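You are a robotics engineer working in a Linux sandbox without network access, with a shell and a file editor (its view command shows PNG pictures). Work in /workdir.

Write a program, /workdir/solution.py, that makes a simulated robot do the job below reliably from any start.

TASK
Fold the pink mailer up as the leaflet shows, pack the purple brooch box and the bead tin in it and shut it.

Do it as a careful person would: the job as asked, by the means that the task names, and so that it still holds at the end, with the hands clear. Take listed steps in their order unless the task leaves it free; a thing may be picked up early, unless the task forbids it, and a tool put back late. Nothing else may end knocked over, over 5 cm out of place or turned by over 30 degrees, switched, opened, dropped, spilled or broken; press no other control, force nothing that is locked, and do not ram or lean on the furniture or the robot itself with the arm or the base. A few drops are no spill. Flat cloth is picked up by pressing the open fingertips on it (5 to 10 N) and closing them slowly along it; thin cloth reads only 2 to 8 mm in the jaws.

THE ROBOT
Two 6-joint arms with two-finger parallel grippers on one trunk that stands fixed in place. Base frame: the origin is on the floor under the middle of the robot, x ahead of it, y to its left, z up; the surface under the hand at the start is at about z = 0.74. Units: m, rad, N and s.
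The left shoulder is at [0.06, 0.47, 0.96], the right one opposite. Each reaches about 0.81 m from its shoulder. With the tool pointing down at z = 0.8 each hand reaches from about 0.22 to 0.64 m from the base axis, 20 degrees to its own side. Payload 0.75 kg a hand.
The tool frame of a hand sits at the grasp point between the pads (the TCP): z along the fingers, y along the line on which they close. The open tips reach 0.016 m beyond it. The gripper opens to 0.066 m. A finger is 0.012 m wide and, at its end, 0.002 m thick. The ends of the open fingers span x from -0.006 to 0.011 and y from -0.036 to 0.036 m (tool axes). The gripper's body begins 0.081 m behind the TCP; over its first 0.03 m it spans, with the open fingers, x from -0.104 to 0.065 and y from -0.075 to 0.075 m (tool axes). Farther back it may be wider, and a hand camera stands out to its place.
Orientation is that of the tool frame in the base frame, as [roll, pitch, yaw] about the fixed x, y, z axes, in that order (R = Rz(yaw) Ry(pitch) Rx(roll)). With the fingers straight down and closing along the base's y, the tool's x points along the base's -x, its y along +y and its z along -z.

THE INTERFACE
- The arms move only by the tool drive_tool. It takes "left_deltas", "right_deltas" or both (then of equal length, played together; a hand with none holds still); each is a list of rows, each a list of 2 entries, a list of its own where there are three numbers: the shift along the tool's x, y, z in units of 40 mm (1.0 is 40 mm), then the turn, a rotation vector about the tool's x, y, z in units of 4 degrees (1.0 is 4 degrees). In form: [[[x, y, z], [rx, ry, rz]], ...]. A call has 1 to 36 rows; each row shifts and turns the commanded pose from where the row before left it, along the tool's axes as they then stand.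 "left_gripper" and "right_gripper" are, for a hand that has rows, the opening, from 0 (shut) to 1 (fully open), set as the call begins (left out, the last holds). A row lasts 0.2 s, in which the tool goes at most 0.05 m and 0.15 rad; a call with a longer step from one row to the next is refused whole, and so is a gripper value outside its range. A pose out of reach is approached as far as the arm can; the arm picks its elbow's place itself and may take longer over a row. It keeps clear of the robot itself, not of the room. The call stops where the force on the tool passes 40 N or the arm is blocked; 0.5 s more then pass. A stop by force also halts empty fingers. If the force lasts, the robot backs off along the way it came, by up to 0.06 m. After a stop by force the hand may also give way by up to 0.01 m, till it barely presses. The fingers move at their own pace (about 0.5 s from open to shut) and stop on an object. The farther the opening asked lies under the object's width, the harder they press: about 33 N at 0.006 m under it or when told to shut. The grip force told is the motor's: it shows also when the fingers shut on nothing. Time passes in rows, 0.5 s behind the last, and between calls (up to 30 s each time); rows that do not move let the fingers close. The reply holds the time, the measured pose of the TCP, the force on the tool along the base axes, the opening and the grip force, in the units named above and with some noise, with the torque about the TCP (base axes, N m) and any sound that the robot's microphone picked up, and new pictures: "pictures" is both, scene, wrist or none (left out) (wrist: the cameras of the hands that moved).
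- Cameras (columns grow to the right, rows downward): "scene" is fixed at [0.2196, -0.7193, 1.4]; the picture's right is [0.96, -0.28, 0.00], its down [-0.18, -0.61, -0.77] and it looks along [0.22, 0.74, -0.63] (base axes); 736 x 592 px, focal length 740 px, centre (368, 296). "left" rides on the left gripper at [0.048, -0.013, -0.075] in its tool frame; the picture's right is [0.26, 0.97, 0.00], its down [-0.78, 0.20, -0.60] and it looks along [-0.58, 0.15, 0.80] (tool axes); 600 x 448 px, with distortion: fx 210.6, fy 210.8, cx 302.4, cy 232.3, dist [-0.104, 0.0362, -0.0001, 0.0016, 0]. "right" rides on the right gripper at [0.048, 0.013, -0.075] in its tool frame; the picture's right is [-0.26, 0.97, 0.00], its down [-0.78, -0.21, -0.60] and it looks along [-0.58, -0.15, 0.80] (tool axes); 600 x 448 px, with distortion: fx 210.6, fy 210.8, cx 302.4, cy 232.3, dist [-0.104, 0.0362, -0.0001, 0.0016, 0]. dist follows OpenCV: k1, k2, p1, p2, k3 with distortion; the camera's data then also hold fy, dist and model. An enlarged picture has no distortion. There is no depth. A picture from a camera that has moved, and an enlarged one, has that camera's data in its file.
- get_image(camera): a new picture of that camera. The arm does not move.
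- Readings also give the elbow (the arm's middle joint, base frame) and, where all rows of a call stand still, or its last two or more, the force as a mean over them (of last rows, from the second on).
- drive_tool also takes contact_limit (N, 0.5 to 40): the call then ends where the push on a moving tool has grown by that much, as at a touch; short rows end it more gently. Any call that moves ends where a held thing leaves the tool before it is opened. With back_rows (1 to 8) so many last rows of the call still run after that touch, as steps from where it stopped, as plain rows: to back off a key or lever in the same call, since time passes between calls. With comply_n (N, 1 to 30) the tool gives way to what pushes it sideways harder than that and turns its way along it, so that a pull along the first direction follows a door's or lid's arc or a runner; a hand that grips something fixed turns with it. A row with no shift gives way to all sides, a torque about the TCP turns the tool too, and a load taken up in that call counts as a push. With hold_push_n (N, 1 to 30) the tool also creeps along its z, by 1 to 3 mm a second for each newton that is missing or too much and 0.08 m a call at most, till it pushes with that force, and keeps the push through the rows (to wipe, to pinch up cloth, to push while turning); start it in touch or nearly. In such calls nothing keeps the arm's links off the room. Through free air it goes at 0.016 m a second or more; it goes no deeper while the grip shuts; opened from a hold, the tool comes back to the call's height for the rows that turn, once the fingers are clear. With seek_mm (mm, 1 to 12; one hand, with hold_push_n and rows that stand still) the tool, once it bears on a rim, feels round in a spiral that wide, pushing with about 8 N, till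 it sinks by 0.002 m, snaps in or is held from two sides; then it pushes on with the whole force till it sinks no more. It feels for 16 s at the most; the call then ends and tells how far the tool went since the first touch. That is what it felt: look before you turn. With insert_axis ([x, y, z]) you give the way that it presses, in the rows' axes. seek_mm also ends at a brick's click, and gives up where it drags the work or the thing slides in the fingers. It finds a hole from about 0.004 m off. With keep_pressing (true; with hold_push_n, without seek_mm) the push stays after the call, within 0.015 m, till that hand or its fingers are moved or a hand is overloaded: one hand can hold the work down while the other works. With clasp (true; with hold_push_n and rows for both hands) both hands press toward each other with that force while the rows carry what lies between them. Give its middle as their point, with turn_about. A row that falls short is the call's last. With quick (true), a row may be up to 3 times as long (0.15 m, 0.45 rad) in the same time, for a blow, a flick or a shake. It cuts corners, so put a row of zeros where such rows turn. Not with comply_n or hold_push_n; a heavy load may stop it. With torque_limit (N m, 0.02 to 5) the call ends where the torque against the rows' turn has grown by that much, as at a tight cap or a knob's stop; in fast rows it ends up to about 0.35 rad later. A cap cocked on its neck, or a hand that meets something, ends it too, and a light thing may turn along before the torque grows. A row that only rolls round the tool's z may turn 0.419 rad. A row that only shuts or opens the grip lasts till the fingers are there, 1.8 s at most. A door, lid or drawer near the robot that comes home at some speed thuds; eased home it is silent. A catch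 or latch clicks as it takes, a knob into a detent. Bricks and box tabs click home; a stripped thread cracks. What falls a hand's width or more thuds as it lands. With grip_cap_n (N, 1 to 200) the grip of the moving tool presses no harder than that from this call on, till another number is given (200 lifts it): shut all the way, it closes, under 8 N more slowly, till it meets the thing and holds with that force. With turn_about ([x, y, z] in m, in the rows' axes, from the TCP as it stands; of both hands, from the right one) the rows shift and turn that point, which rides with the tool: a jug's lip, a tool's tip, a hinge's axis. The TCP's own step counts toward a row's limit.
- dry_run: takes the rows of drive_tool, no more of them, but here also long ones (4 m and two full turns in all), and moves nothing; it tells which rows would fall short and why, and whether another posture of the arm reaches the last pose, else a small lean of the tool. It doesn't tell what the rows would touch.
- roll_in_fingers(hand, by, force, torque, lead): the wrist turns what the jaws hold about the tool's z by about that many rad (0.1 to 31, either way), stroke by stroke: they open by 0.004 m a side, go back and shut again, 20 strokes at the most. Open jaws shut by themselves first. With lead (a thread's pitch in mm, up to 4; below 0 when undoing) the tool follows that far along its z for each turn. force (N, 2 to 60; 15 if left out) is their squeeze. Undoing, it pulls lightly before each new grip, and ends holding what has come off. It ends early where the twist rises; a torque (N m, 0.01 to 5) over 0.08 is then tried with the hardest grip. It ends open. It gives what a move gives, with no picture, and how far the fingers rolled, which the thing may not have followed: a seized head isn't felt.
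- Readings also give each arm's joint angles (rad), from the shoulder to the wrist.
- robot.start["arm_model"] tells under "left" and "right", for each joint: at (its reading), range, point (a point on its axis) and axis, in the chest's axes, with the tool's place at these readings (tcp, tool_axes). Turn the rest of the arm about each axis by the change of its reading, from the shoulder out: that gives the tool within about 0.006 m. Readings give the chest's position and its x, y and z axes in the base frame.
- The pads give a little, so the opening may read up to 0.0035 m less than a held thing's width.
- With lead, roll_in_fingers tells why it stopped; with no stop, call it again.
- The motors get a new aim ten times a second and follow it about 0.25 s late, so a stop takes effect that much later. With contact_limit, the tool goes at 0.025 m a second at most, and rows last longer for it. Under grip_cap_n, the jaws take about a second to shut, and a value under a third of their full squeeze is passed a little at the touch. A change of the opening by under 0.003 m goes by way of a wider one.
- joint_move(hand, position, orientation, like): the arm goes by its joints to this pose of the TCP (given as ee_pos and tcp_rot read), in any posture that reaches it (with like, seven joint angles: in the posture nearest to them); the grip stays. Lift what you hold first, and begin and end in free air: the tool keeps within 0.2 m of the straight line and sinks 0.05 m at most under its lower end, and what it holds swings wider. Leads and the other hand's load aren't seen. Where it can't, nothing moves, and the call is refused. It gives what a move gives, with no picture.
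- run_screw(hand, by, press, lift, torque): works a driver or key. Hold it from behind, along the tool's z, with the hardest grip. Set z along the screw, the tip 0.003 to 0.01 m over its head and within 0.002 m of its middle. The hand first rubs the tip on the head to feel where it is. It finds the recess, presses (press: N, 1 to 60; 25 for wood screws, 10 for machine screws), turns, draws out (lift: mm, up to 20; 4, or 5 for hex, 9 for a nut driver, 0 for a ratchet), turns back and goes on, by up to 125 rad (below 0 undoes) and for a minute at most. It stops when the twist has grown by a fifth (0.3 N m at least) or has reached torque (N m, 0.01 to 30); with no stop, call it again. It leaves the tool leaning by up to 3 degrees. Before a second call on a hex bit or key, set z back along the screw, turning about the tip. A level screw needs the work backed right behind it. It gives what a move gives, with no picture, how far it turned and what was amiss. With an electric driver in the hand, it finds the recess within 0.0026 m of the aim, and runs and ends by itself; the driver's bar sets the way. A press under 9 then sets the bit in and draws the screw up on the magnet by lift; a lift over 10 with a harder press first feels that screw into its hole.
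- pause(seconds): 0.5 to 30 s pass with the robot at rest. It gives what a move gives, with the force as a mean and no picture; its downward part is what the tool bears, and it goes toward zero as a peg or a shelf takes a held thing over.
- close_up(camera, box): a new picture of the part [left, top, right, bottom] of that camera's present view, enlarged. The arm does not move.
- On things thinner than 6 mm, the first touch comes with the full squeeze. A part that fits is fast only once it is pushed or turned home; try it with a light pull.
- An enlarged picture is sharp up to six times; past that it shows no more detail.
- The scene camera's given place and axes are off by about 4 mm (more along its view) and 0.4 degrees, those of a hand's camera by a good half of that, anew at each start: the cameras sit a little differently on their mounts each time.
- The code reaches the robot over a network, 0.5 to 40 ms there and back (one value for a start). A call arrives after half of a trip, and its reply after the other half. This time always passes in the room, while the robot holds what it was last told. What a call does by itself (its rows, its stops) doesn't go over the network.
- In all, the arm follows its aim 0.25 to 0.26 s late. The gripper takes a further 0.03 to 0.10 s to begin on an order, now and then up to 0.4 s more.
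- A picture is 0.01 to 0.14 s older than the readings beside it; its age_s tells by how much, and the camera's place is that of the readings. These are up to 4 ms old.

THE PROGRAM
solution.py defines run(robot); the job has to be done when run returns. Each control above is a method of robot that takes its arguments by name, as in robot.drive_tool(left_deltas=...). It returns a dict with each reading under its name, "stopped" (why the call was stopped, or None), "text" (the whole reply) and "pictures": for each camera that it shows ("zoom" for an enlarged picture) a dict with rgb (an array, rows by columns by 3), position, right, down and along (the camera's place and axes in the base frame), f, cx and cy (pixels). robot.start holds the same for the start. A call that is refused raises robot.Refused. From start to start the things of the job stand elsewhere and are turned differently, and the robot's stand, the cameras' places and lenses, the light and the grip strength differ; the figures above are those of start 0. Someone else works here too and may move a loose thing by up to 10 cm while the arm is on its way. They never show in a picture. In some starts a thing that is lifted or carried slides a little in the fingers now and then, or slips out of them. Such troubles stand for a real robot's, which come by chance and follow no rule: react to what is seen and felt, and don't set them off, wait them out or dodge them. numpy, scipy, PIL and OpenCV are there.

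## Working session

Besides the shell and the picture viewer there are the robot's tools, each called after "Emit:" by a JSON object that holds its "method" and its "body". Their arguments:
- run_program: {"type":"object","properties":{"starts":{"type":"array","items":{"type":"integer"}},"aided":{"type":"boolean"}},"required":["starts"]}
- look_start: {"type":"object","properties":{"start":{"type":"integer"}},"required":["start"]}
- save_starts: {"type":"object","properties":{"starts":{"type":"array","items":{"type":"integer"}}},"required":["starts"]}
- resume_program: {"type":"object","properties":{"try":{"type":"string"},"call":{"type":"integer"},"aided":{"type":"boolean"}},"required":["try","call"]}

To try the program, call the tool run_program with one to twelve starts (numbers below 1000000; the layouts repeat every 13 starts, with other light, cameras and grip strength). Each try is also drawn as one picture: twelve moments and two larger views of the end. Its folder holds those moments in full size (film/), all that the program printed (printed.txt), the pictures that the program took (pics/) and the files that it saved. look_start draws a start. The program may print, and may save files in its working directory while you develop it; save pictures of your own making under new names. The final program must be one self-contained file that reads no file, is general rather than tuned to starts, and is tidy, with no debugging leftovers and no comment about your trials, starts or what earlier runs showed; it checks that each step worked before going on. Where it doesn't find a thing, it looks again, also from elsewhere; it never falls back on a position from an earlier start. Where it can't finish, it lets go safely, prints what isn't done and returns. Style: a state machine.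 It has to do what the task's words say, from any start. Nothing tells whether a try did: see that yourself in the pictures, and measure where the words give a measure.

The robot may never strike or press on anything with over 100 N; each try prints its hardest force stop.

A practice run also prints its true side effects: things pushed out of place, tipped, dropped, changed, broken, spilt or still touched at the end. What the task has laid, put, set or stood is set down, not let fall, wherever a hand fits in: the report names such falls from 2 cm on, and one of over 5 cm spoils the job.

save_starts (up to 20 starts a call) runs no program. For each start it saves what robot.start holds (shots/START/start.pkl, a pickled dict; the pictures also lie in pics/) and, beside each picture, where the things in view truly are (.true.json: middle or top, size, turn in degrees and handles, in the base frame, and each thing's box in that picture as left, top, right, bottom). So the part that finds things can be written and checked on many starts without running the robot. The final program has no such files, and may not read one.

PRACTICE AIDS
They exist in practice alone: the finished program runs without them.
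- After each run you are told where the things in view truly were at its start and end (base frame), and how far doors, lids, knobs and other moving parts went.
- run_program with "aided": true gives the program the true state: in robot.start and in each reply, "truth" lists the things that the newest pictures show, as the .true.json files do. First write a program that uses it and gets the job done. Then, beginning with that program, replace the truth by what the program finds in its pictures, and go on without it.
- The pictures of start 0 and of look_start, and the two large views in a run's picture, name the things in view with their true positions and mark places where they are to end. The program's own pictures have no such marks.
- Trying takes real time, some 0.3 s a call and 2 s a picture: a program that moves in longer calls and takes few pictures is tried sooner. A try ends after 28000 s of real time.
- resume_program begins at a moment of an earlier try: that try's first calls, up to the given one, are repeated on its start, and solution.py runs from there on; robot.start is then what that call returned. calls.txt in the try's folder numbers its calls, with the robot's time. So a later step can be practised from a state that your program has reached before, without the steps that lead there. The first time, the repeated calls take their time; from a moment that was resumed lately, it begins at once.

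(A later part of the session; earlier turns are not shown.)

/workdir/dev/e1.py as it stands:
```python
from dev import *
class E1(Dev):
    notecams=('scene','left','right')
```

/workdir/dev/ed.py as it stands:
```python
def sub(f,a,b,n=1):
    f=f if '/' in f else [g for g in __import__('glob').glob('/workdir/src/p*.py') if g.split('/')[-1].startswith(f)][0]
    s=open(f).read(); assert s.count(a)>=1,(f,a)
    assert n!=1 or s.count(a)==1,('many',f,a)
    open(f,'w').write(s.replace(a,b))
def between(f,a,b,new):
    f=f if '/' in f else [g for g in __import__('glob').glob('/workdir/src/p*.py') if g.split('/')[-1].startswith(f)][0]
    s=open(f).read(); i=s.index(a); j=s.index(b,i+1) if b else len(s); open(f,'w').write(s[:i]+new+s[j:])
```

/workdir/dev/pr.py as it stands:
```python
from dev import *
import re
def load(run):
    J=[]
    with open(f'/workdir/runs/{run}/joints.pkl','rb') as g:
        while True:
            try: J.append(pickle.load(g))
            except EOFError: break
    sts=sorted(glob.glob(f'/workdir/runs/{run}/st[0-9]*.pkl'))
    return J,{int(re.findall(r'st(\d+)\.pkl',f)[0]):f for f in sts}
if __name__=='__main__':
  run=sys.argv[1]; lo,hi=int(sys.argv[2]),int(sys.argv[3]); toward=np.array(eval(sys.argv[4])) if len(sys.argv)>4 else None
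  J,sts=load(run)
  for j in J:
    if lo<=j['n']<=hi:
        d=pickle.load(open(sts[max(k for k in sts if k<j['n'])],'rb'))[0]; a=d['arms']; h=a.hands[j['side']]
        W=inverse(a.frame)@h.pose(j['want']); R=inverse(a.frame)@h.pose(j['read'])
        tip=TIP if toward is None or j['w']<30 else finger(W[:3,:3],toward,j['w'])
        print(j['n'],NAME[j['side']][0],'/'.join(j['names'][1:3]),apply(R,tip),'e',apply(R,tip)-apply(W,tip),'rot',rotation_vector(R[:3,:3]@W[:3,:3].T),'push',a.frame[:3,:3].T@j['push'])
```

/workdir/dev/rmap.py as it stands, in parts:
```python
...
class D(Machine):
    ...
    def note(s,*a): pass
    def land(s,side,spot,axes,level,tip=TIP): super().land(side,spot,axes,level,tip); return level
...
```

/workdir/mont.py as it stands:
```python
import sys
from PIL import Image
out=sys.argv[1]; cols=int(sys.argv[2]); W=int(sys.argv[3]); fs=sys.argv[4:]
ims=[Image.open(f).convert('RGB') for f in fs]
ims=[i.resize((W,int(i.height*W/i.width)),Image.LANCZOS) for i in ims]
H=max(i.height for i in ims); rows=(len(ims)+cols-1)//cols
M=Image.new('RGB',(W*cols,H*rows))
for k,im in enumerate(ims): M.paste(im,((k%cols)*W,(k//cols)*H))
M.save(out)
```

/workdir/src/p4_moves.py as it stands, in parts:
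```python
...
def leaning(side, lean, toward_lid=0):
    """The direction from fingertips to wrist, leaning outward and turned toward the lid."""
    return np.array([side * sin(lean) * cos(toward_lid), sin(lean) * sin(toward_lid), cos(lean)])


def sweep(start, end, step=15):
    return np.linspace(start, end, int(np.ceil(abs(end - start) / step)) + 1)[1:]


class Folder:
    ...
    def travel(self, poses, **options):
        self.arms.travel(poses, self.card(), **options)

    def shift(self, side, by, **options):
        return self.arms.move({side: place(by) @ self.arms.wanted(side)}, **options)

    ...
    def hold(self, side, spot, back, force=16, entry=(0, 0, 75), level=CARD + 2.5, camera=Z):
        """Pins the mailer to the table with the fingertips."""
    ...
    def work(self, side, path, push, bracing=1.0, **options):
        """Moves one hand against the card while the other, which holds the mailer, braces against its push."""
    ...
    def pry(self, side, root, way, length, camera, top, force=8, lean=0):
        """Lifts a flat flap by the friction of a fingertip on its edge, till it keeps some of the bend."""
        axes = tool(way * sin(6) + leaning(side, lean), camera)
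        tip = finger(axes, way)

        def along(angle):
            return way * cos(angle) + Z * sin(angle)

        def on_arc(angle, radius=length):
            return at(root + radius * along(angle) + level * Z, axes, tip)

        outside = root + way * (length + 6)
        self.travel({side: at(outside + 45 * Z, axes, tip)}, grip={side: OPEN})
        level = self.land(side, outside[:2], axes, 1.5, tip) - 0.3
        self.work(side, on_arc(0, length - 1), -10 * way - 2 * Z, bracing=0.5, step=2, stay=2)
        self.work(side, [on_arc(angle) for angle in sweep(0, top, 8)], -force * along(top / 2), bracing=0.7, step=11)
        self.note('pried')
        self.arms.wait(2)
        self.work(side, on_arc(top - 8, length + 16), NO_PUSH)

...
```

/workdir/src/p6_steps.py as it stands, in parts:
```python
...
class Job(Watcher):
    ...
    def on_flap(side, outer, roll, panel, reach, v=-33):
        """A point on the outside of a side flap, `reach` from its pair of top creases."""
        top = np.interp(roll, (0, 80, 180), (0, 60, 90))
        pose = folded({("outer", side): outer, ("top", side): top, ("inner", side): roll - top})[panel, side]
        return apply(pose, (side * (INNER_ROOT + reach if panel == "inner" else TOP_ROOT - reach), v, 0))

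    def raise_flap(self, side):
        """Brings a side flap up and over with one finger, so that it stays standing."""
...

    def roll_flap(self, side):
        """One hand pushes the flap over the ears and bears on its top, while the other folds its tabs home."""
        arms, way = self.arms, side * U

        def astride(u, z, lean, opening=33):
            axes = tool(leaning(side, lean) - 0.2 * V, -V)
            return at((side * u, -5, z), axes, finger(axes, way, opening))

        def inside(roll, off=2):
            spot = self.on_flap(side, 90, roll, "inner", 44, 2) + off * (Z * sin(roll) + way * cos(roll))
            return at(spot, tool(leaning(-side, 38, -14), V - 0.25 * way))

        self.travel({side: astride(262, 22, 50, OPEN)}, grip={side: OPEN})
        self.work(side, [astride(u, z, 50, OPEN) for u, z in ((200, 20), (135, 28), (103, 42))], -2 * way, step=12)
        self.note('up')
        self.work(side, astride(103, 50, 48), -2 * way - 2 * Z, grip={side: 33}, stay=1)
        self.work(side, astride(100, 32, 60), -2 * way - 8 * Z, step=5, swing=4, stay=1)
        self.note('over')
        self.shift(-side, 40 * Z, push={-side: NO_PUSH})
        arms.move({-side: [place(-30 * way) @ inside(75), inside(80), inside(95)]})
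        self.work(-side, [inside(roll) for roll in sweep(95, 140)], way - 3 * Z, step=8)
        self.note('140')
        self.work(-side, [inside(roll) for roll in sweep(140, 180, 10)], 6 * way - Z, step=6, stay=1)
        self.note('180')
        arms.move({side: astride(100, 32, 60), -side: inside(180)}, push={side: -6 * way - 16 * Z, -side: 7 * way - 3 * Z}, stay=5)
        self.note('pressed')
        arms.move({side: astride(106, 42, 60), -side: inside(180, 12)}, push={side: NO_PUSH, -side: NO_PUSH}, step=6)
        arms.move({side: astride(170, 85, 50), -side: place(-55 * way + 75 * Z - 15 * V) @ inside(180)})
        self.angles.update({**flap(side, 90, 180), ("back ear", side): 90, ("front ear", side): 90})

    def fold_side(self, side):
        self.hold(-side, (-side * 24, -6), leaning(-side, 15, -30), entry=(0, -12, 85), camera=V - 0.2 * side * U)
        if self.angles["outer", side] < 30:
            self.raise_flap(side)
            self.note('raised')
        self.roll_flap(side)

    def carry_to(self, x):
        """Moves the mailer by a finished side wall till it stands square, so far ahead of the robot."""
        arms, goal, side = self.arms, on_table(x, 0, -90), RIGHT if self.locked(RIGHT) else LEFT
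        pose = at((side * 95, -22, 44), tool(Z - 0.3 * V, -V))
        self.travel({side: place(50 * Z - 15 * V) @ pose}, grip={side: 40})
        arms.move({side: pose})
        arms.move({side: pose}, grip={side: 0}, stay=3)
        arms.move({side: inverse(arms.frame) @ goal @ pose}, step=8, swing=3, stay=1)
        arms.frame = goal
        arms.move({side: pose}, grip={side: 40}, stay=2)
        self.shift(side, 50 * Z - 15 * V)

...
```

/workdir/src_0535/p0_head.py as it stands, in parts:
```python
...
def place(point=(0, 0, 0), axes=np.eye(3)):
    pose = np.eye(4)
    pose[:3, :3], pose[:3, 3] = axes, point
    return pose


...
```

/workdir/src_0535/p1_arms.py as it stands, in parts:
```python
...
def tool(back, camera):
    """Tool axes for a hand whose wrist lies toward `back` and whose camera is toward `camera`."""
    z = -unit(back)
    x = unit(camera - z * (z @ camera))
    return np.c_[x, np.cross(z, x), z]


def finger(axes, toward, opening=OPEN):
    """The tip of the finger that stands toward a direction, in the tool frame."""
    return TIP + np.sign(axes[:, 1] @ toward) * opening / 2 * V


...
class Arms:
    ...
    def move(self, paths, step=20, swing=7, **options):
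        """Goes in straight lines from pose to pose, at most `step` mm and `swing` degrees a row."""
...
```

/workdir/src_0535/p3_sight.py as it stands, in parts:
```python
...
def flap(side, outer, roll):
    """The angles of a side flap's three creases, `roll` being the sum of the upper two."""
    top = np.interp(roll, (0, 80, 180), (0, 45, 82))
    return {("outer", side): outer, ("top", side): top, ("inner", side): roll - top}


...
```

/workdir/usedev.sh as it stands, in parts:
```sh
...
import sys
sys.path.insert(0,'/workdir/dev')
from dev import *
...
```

Emit:
{"method": "resume_program", "body": {"try": "063_start1", "call": 260, "aided": true}}

```text
start 1: the program ran to its end; ended at 547 s after 101 calls; force stops 0; side effects: none; picture: runs/066_start1/film.png
truly, at the start (base frame, m): pink mailer middle [0.315, 0.084, 0.741], turned -72.0 degrees; purple brooch box middle [0.475, 0.369, 0.749], turned -166.0 degrees; pink mailer inside top [0.319, 0.085, 0.743], turned -72.0 degrees; bead tin middle [0.326, -0.308, 0.748], turned -28.0 degrees; pink mailer left back ear middle [0.365, 0.228, 0.741], turned to 0.0 degrees (shut 90.0, open 0.0); pink mailer left outer wall middle [0.276, 0.207, 0.741], turned to 0.0 degrees (shut 90.0, open 0.0); pink mailer left wall top middle [0.266, 0.239, 0.741], turned to 0.0 degrees (shut 90.0, open 0.0); pink mailer left lid wing middle [0.457, 0.243, 0.741], turned to 0.0 degrees (shut 90.0, open 0.0); pink mailer back wall middle [0.403, 0.111, 0.741], turned to -0.0 degrees (shut 90.0, open 0.0); pink mailer left inner wall middle [0.256, 0.271, 0.741], turned to 0.0 degrees (shut 90.0, open 0.0); pink mailer right wall top middle [0.364, -0.072, 0.741], turned to 0.0 degrees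 (shut 90.0, open 0.0); pink mailer right inner wall middle [0.374, -0.103, 0.741], turned to 0.0 degrees (shut 90.0, open 0.0); pink mailer lid middle [0.489, 0.139, 0.741], turned to -0.0 degrees (shut 90.0, open 0.0); pink mailer right outer wall middle [0.354, -0.039, 0.741], turned to 0.0 degrees (shut 90.0, open 0.0); pink mailer right front ear middle [0.266, -0.06, 0.741], turned to -0.0 degrees (shut 90.0, open 0.0); pink mailer left front ear middle [0.192, 0.173, 0.741], turned to -0.0 degrees (shut 90.0, open 0.0)
truly, at the end (base frame, m): pink mailer middle [0.444, 0.006, 0.741], turned -94.0 degrees; purple brooch box middle [0.475, 0.369, 0.749], turned -166.0 degrees; pink mailer inside top [0.448, 0.005, 0.743], turned -94.0 degrees; bead tin middle [0.402, -0.395, 0.748], turned 0.0 degrees; pink mailer left inner wall middle [0.452, 0.115, 0.808], turned to 73.9 degrees (shut 90.0, open 0.0); pink mailer left front ear middle [0.414, 0.106, 0.774], turned to 83.6 degrees (shut 90.0, open 0.0); pink mailer right front ear middle [0.399, -0.091, 0.774], turned to 80.4 degrees (shut 90.0, open 0.0); pink mailer left wall top middle [0.454, 0.142, 0.793], turned to 31.8 degrees (shut 90.0, open 0.0); pink mailer right lid wing middle [0.513, -0.109, 0.863], turned to -0.9 degrees (shut 90.0, open 0.0); pink mailer left lid wing middle [0.528, 0.11, 0.863], turned to -0.7 degrees (shut 90.0, open 0.0); pink mailer left outer wall middle [0.453, 0.123, 0.765], turned to 51.3 degrees (shut 90.0, open 0.0); pink mailer front wall middle [0.38, 0.01, 0.772], turned to 83.5 degrees (shut 90.0, open 0.0); pink mailer right back ear middle [0.475, -0.096, 0.774], turned to 81.8 degrees (shut 90.0, open 0.0); pink mailer right wall top middle [0.433, -0.157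, 0.742], turned to 0.0 degrees (shut 90.0, open 0.0); pink mailer right outer wall middle [0.435, -0.123, 0.742], turned to 0.1 degrees (shut 90.0, open 0.0); pink mailer right inner wall middle [0.43, -0.19, 0.742], turned to 0.0 degrees (shut 90.0, open 0.0)
truly, parts that move: pink mailer left back ear turns from 90 (shut) to 0 (open) degrees: 0 at the start, 0 to 91.7 on the way, 83.7 at the end; pink mailer left outer wall turns from 90 (shut) to 0 (open) degrees: 0 at the start, 0 to 90.6 on the way, 51.3 at the end; pink mailer left wall top turns from 90 (shut) to 0 (open) degrees: 0 at the start, 0 to 60.1 on the way, 31.8 at the end; pink mailer left lid wing turns from 90 (shut) to 0 (open) degrees: 0 at the start, -0.9 to 0 on the way, -0.7 at the end; pink mailer back wall turns from 90 (shut) to 0 (open) degrees: -0 at the start, -0 to 83.4 on the way, 83.4 at the end; pink mailer left inner wall turns from 90 (shut) to 0 (open) degrees: 0 at the start, 0 to 127 on the way, 73.9 at the end; pink mailer right wall top turns from 90 (shut) to 0 (open) degrees: 0 at the start, -0.1 to 0.3 on the way, 0 at the end; pink mailer right inner wall turns from 90 (shut) to 0 (open) degrees: 0 at the start, 0 to 0.2 on the way, 0 at the end
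Trying to roll the side walls over the ears: stopped in row 3 (left hand): the held thing left the tool; the commanded pose is now the measured one.
```

```bash
cd /workdir; cat > o.sh <<'E'
#!/bin/bash
# o.sh RUNPREFIX [from-call]
for d in runs/$1*; do echo "== $d"; grep -v "STOPPED.*left the tool" $d/out.txt | awk -v n=${2:-0} '{if (match($0,/\[[0-9]+/)) c=substr($0,RSTART+1,RLENGTH-1)+0; if (c>=n) print}' | cut -c1-${3:-230}; done
E
chmod +x o.sh; ./o.sh $(ls runs | tail -1)
```

```text
== runs/066_start1
[260 429s] SIDE_WALL -1 @10:51
 [269 445s] pried dM[1 -0 -1] liw=51 low=7 lwt=13 |l [-152 -10 53] e[14.7 -5.9 -1.9] w66 |r [26 -7 2] e[2.2 -1.4 -0.5] w0
 [280 464s] raised dM[2 -1 -1] liw=26 lwt=2 |l [-207 -5 145] e[1.9 -1 0 ] w66 |r [27 -8 2] e[2.9 -1.9 -0.5] w0
 [285 469s] up dM[2 -1 -1] lbe=92 lfe=92 liw=47 low=91 lwt=12 |l [-79 -7 68] e[2.4 -1.5 0.7] w66 |r [27 -8 2] e[2.9 -1.8 -0.5] w0
 [290 473s] over dM[3 -0 -2] lbe=89 lfe=89 liw=117 low=89 lwt=15 |l [-91 -5 44] e[0.3 -0.1 -2.3] w36 |r [28 -7 2] e[3.5 -0.7 -0.5] w0
 [296 478s] 140 dM[3 -0 -2] tilt1 lbe=89 lfe=90 liw=127 low=89 lwt=14 |l [-92 -5 44] e[0 -0.2 -2.4] w35 |r [-58 -1 29] e[2.2 -2.8 -3.4] w0
 [300 481s] 180 dM[2 6 1] tilt5 lbe=90 lfe=90 liw=123 low=90 lwt=51 |l [-95 -3 43] e[-3.2 1.7 -3.4] w34 |r [-84 3 16] e[3.9 0.9 -2.7] w0
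 [304 483s] pressed dM[2 6 1] tilt4 lbe=90 lfe=90 liw=120 low=90 lwt=60 |l [-93 -4 41] e[-1.5 0.8 -5.2] w35 |r [-88 -2 15] e[-0.2 -4.3 -3.7] w0
 [316 494s] look [441 -8 -90] q92 err[1.5 -0.4 -0.6] lfe=90(84!) low=52 lwt=46(29!) liw=56(74!)
[316 494s] SIDE_WALL -1 @13:31
 [322 513s] up dM[2 -1 -1] lbe=90 liw=74 low=90 lwt=29 rfe=81 |l [-80 -8 66] e[2.2 -2.8 -1.5] w66 |r [26 -7 2] e[2.1 -0.6 -0.4] w0
 [327 516s] over dM[4 1 -2] liw=101 low=87 lwt=38 rfe=80 |l [-91 -9 44] e[0.6 -3.6 -2.5] w34 |r [28 -5 2] e[4 1.3 -0.6] w0
 [333 521s] 140 dM[6 3 -2] tilt2 liw=105 low=88 lwt=41 rfe=80 |l [-90 -8 44] e[1.4 -3.4 -2.5] w35 |r [-60 -3 28] e[0.8 -4.8 -3.9] w0
 [337 524s] 180 dM[3 8 -1] tilt13 lbe=90 liw=119 low=90 lwt=60 rfe=80 |l [-96 -4 40] e[-4.2 1.2 -6.6] w33 |r [-89 1 21] e[-1 -0.8 2.1] w0
 [341 527s] pressed dM[-3 7 -1] tilt17 lbe=90 liw=117 low=90 lwt=59 rfe=80 |l [-97 -7 30] e[-5.7 -1.6 -16.2] w34 |r [-89 -2 14] e[-1.1 -3.7 -4.5] w0
!! Trying to roll the side walls over the ears: stopped in row 3 (left hand): the held thing left the tool; the commanded pose is now the measured one.
 [361 547s] look [442 6 -94] q98 err[1.2 -1 -0.3] lbe=109(84!) lwt=37(32!) liw=62(74!)
[361 547s] SIDE_WALL -1 @15:26
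halted
```

```bash
cd /workdir; python mont.py v/o.jpg 1 1800 runs/066_start1/s{290,300,304,341}.jpg; cd dev; python pr.py 066_start1 283 310 "(0,0,1)"
```

```text
284 l travel/roll_flap [-216.2   -7.2   73.4] e [ 3.3 -2.2  0.7] rot [-0.2  0.1  0.2] push [0. 0. 0.]
285 l work/roll_flap [-58.1  -6.3  93.4] e [ 2.4 -1.3  0.8] rot [-0.3 -0.1  0.2] push [2. 0. 0.]
285 r work/roll_flap [26.9 -7.8  2.4] e [ 2.9 -1.8 -0.5] rot [-0.2 -0.6  0.2] push [ -2.  -0. -16.]
289 l work/roll_flap [-78.6  -3.   78.8] e [2.2 2.  4.1] rot [ 0.  -0.7  0.8] push [ 2.  0. -2.]
289 r work/roll_flap [27.5 -6.8  2.5] e [ 3.5 -0.8 -0.4] rot [-0.3 -0.7 -0. ] push [ -2.  -0. -16.]
290 l work/roll_flap [-82.2  -5.1  59.6] e [ 0.5 -0.1 -2.4] rot [0.2 0.6 0.5] push [ 2.  0. -8.]
290 r work/roll_flap [27.5 -6.7  2.4] e [ 3.5 -0.7 -0.5] rot [-0.3 -0.7 -0. ] push [ -2.  -0. -16.]
294 r shift/roll_flap [23.4 -5.  45.4] e [-0.6  1.   2.5] rot [-0.  -0.2  0.2] push [0. 0. 0.]
295 r roll_flap/fold_side [-47.8   0.1  64.4] e [ 0.1 -1.9 -0.5] rot [ 0.  -0.1  0.4] push [0. 0. 0.]
296 r work/roll_flap [-58.5  -0.8  28.9] e [ 2.2 -2.8 -3.4] rot [-0.3 -0.5  0. ] push [-1. -0. -3.]
296 l work/roll_flap [-82.8  -5.2  59.1] e [ 0.1 -0.2 -2.5] rot [0.3 0.4 0.5] push [ 1.  0. -8.]
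300 r work/roll_flap [-84.1   2.9  15.7] e [ 3.9  0.9 -2.7] rot [ 0.2 -0.3 -0.1] push [-6. -0. -1.]
300 l work/roll_flap [-86.4  -3.3  57.4] e [-3.1  1.7 -3.5] rot [0.2 0.6 0.7] push [ 6.  0. -8.]
304 l roll_flap/fold_side [-84.1  -4.1  56.3] e [-1.2  0.9 -5.3] rot [-0.2  1.1  0.9] push [  6.   0. -16.]
304 r roll_flap/fold_side [-88.2  -2.3  14.7] e [-0.2 -4.3 -3.7] rot [ 0.2 -0.3  0.1] push [-7. -0. -3.]
308 l roll_flap/fold_side [-91.1  -7.1  66.6] e [-1.9 -2.1 -4.5] rot [-0.4  0.4  0.2] push [0. 0. 0.]
308 r roll_flap/fold_side [-78.2   3.4  19.9] e [-0.2  1.4  1.5] rot [0.  0.2 0.1] push [0. 0. 0.]
309 l roll_flap/fold_side [-146.5   -5.7  110.3] e [ 2.1 -0.7 -0.2] rot [-0.2 -0.1  0.3] push [0. 0. 0.]
309 r roll_flap/fold_side [-33.4 -11.9  94.3] e [-0.4  1.1  0.9] rot [0.1 0.3 0.2] push [0. 0. 0.]
310 l travel/views_from [-192.    40.   185.1] e [ 2.  -0.7  0.1] rot [0.1 0.3 0.1] push [0. 0. 0.]
310 r travel/views_from [187.2  41.5 185.7] e [1.3 0.9 0.7] rot [ 0.3  0.2 -0. ] push [0. 0. 0.]
```

View /workdir/v/o.jpg

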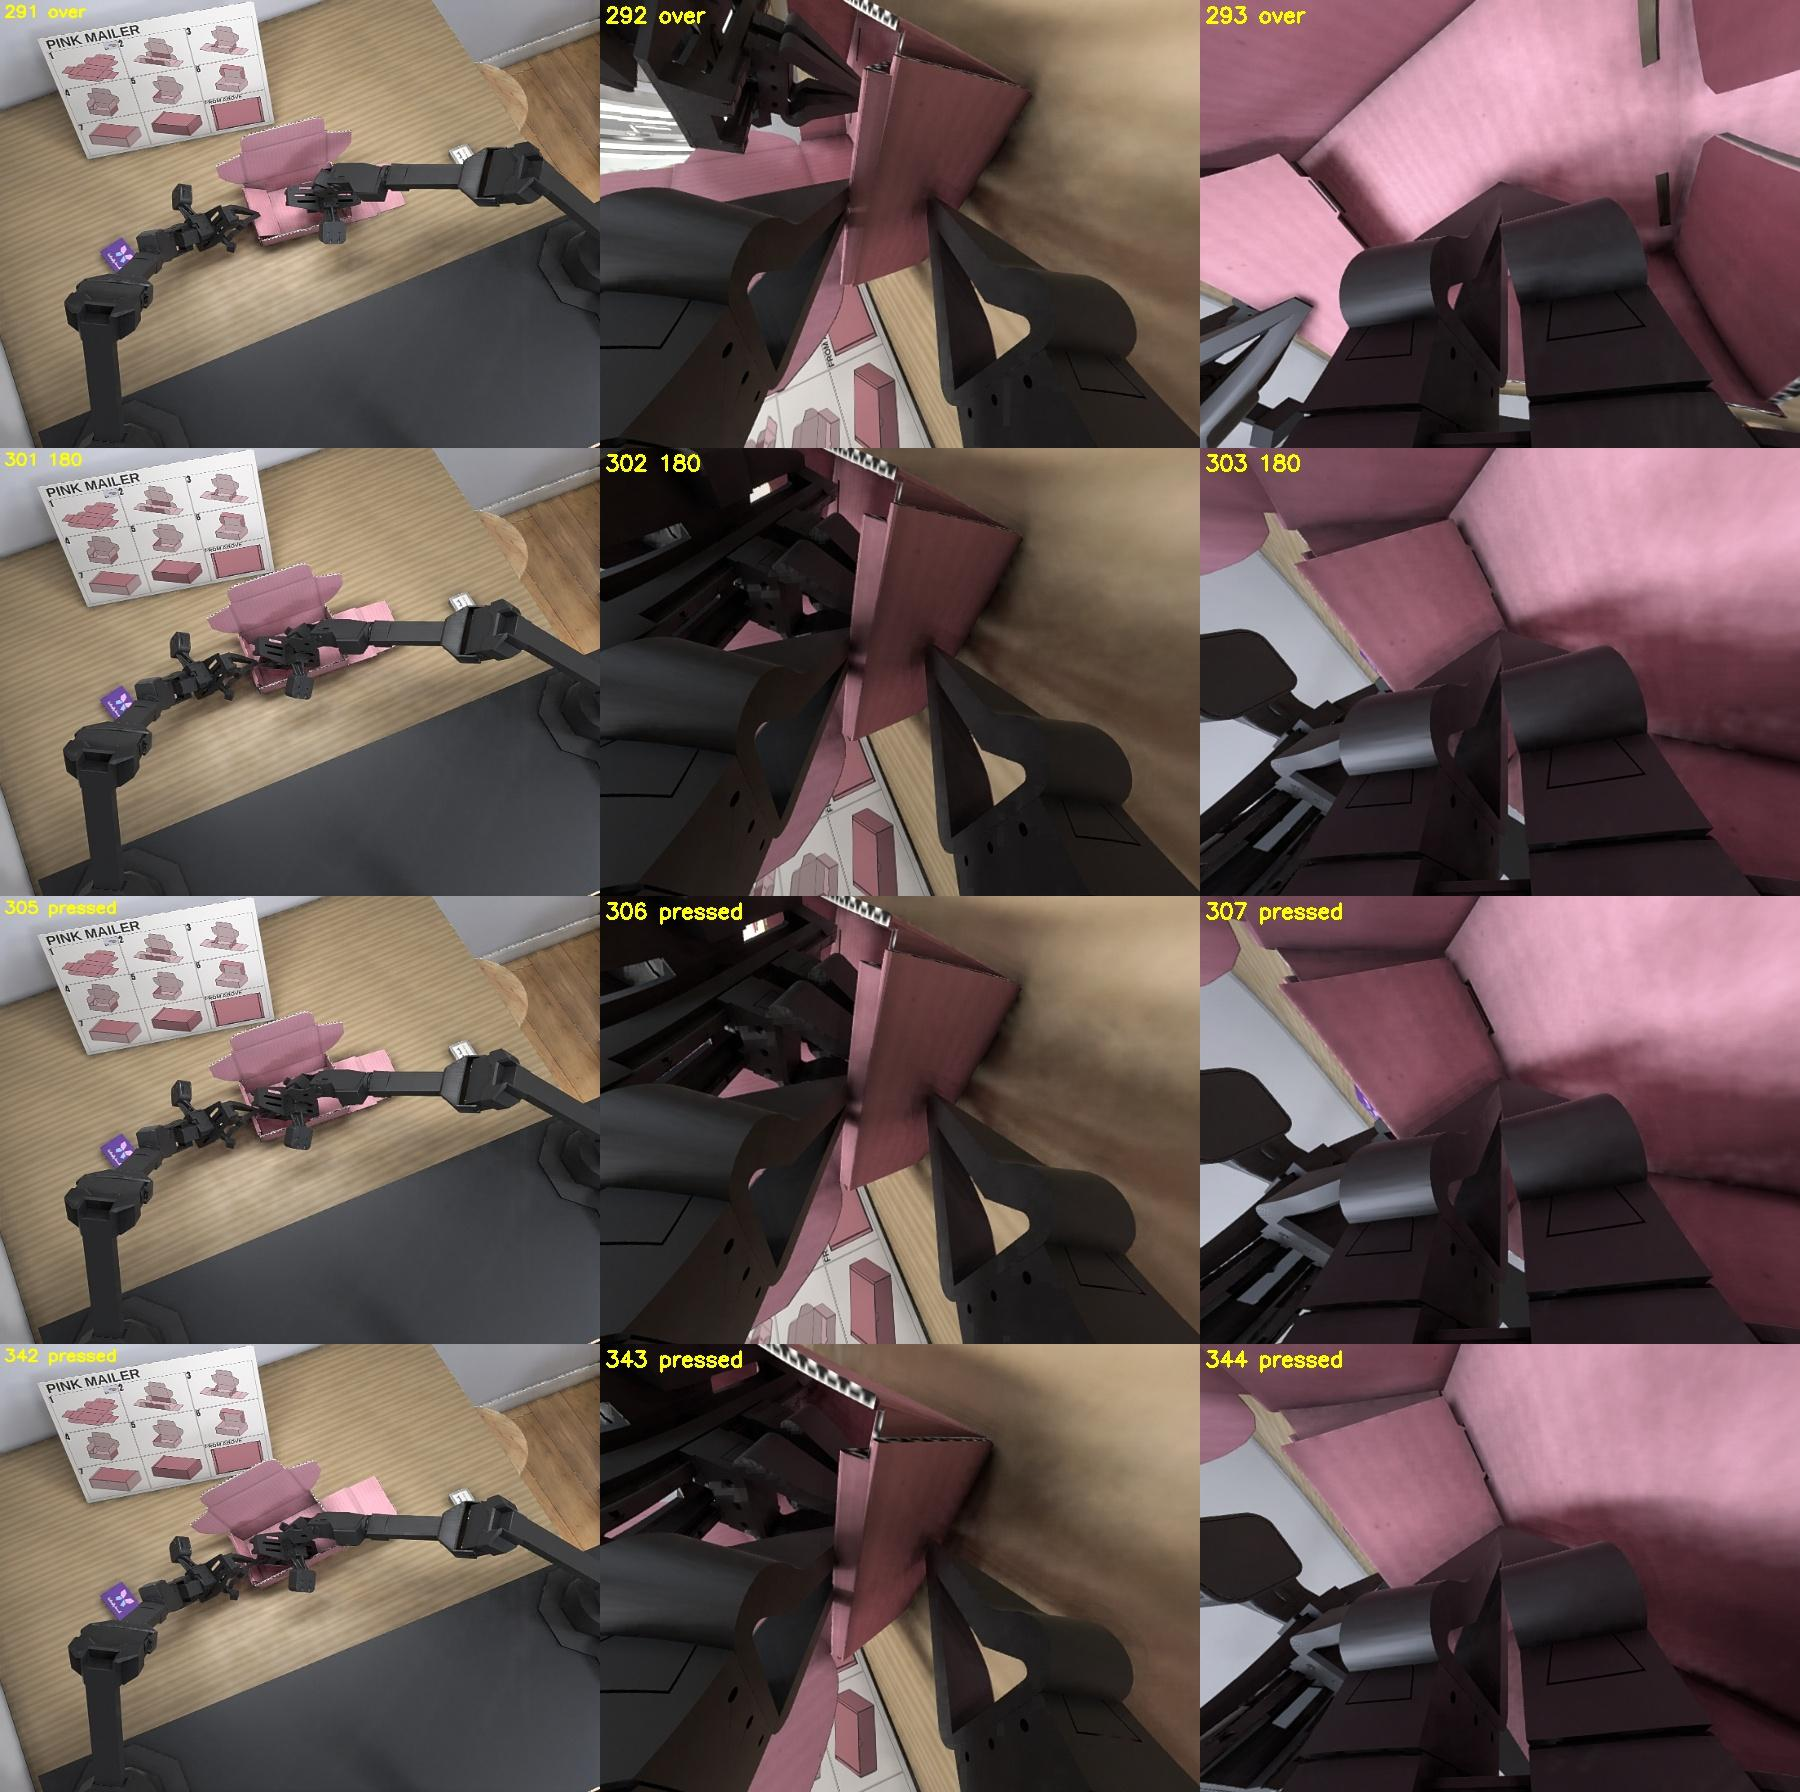

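```bash
cd /workdir; python - <<'E'
import sys; sys.path.insert(0,'/workdir/dev')
from ed import *
between('p6','    def roll_flap(self, side','    def carry_to(','''    def roll_flap(self, side):
        """One hand pushes the flap over the ears; the other takes over, folds it down and pins the floor before it."""
        arms, way = self.arms, side * U

        def astride(u, z, lean, opening=33):
            axes = tool(leaning(side, lean) - 0.2 * V, -V)
            return at((side * u, -5, z), axes, finger(axes, way, opening))

        def inside(roll, reach=44):
            spot = self.on_flap(side, 90, roll, "inner", reach, 2) + 2 * (Z * sin(roll) + way * cos(roll))
            return at(spot, tool(leaning(-side, 38, -14), V - 0.2 * way))

        self.travel({side: astride(262, 22, 50, OPEN)}, grip={side: OPEN})
        self.work(side, [astride(u, z, 50, OPEN) for u, z in ((200, 20), (135, 28), (103, 42))], -2 * way, step=12)
        self.work(side, astride(103, 50, 46), -2 * way - 2 * Z, grip={side: 33}, stay=1)
        self.work(side, astride(100, 43, 36), -way - 5 * Z, step=5, swing=4, stay=1)
        self.note('over')
        self.shift(-side, 40 * Z, push={-side: NO_PUSH})
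        arms.move({-side: [place(-30 * way) @ inside(70), inside(75), inside(95)]})
        self.work(-side, [inside(roll) for roll in sweep(95, 135)], way - 3 * Z, step=8)
        self.note('135')
        arms.move({side: astride(100, 46, 60), -side: inside(150)}, push={side: -4 * way, -side: 3 * way - 2 * Z}, swing=5)
        self.work(-side, [inside(165, 48), inside(180, 53)], 5 * way - Z, step=6, stay=1)
        self.note('180')
        self.work(-side, inside(180, 60), 5 * way - 5 * Z, step=4, stay=1)
        self.work(-side, inside(180, 60), 2 * way - 16 * Z, stay=2)
        self.note('pinned')
        arms.move({side: astride(118, 58, 60)}, push={side: NO_PUSH})
        self.angles.update({**flap(side, 90, 180), ("back ear", side): 90, ("front ear", side): 90})

    def seat_flap(self, side):
        """Presses the tabs of a rolled side wall home with the flat of the shut fingers."""
        arms, spot = self.arms, (side * 87, -5)
        axes = tool(leaning(side, 60) - 0.2 * V, -V)
        arms.move({side: at((side * 105, -5, 82), axes)}, grip={side: 0}, stay=2)
        self.note('free')
        level = self.land(side, spot, axes, 68)
        for force in 12, 24:
            arms.move({side: at((*spot, level - 1), axes)}, push={side: -force * Z - 0.1 * force * side * U}, stay=3)
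            self.note(f'pressed {level:.1f}')
        arms.move({side: at((*spot, level + 8), axes)}, push={side: NO_PUSH})
        self.shift(side, (side * 70, 0, 35))

    def fold_side(self, side):
        self.hold(-side, (-side * 24, -6), leaning(-side, 15, -30), entry=(0, -12, 85), camera=V - 0.2 * side * U)
        if self.angles["outer", side] < 30:
            self.raise_flap(side)
        self.roll_flap(side)
        self.seat_flap(side)
        self.shift(-side, (-side * 6, 0, 8), push={-side: NO_PUSH})
        self.shift(-side, (-side * 55, -15, 80))

''')
sub('p4',"        self.note('pried')\n","")
E
sed -i "s/notecams=('scene','left','right')/notecams=('scene','right')/" dev/e1.py
cd dev;  python rmap.py sideL,sideR '400,440' '-25,25' '-90' | sed 's/FAIL.*/FAIL/';  timeout 200 python dry.py 2>&1 | cut -c1-200 | grep -i -A18 "SIDE_WALL 1" | sed 's/Rfinger[^=]*=[-0-9]*//g'
```

```text
sideL 400 -25 -90: hands=6@204
sideL 400 25 -90: lim=11R1@206 hands=6@204
sideL 440 -25 -90: hands=6@204
sideL 440 25 -90: lim=5R1@206 hands=6@204
sideR 400 -25 -90: lim=11L1@206 hands=6@204
sideR 400 25 -90: hands=6@204
sideR 440 -25 -90: lim=5L1@206 hands=6@204
sideR 440 25 -90: hands=6@204
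== 436s SIDE_WALL 1 [436.   8. -86.]
473s fold_side:229>roll_flap:195    Rcam/Rinner=2 Rrail/Rinner=2   Rroot/Rinner=4
474s fold_side:229>roll_flap:196    Rroot/Rinner=0 Rrail/Rinner=6 Rcam/Rinner=2
475s fold_side:229>roll_flap:197    Rroot/Rinner=-1 Rrail/Rinner=1 Rcam/Rinner=0
480s fold_side:229>roll_flap:201    Rroot/Rinner=-0 Rrail/Rinner=1 hands=16
482s fold_side:229>roll_flap:203    Rroot/Rinner=-0 Rrail/Rinner=0 Rcam/Rinner=-0 hands=17  
483s fold_side:229>roll_flap:204      Rrail/Rinner=2 Rcam/Rinner=-0 hands=9
485s fold_side:229>roll_flap:206      Rrail/Rinner=2 Rcam/Rinner=-0 hands=10 Lfinger/Router=6
486s fold_side:229>roll_flap:207 Lfinger/Router=6      Rrail/Rinner=2 Rcam/Rinner=-0 hands=11
487s fold_side:229>roll_flap:209    hands=20
488s fold_side:230>seat_flap:218 hands=14
490s fold_side:230>seat_flap:218    hands=12
491s fold_side:230>seat_flap:220    hands=12
492s fold_side:230>seat_flap:220    hands=12
493s fold_side:230>seat_flap:222 hands=15
495s fold_side:231 Lfinger/Rinner=5
== 504s CARRY 380 [436.   8. -86.]
508s carry_to:240    
511s carry_to:241     
```

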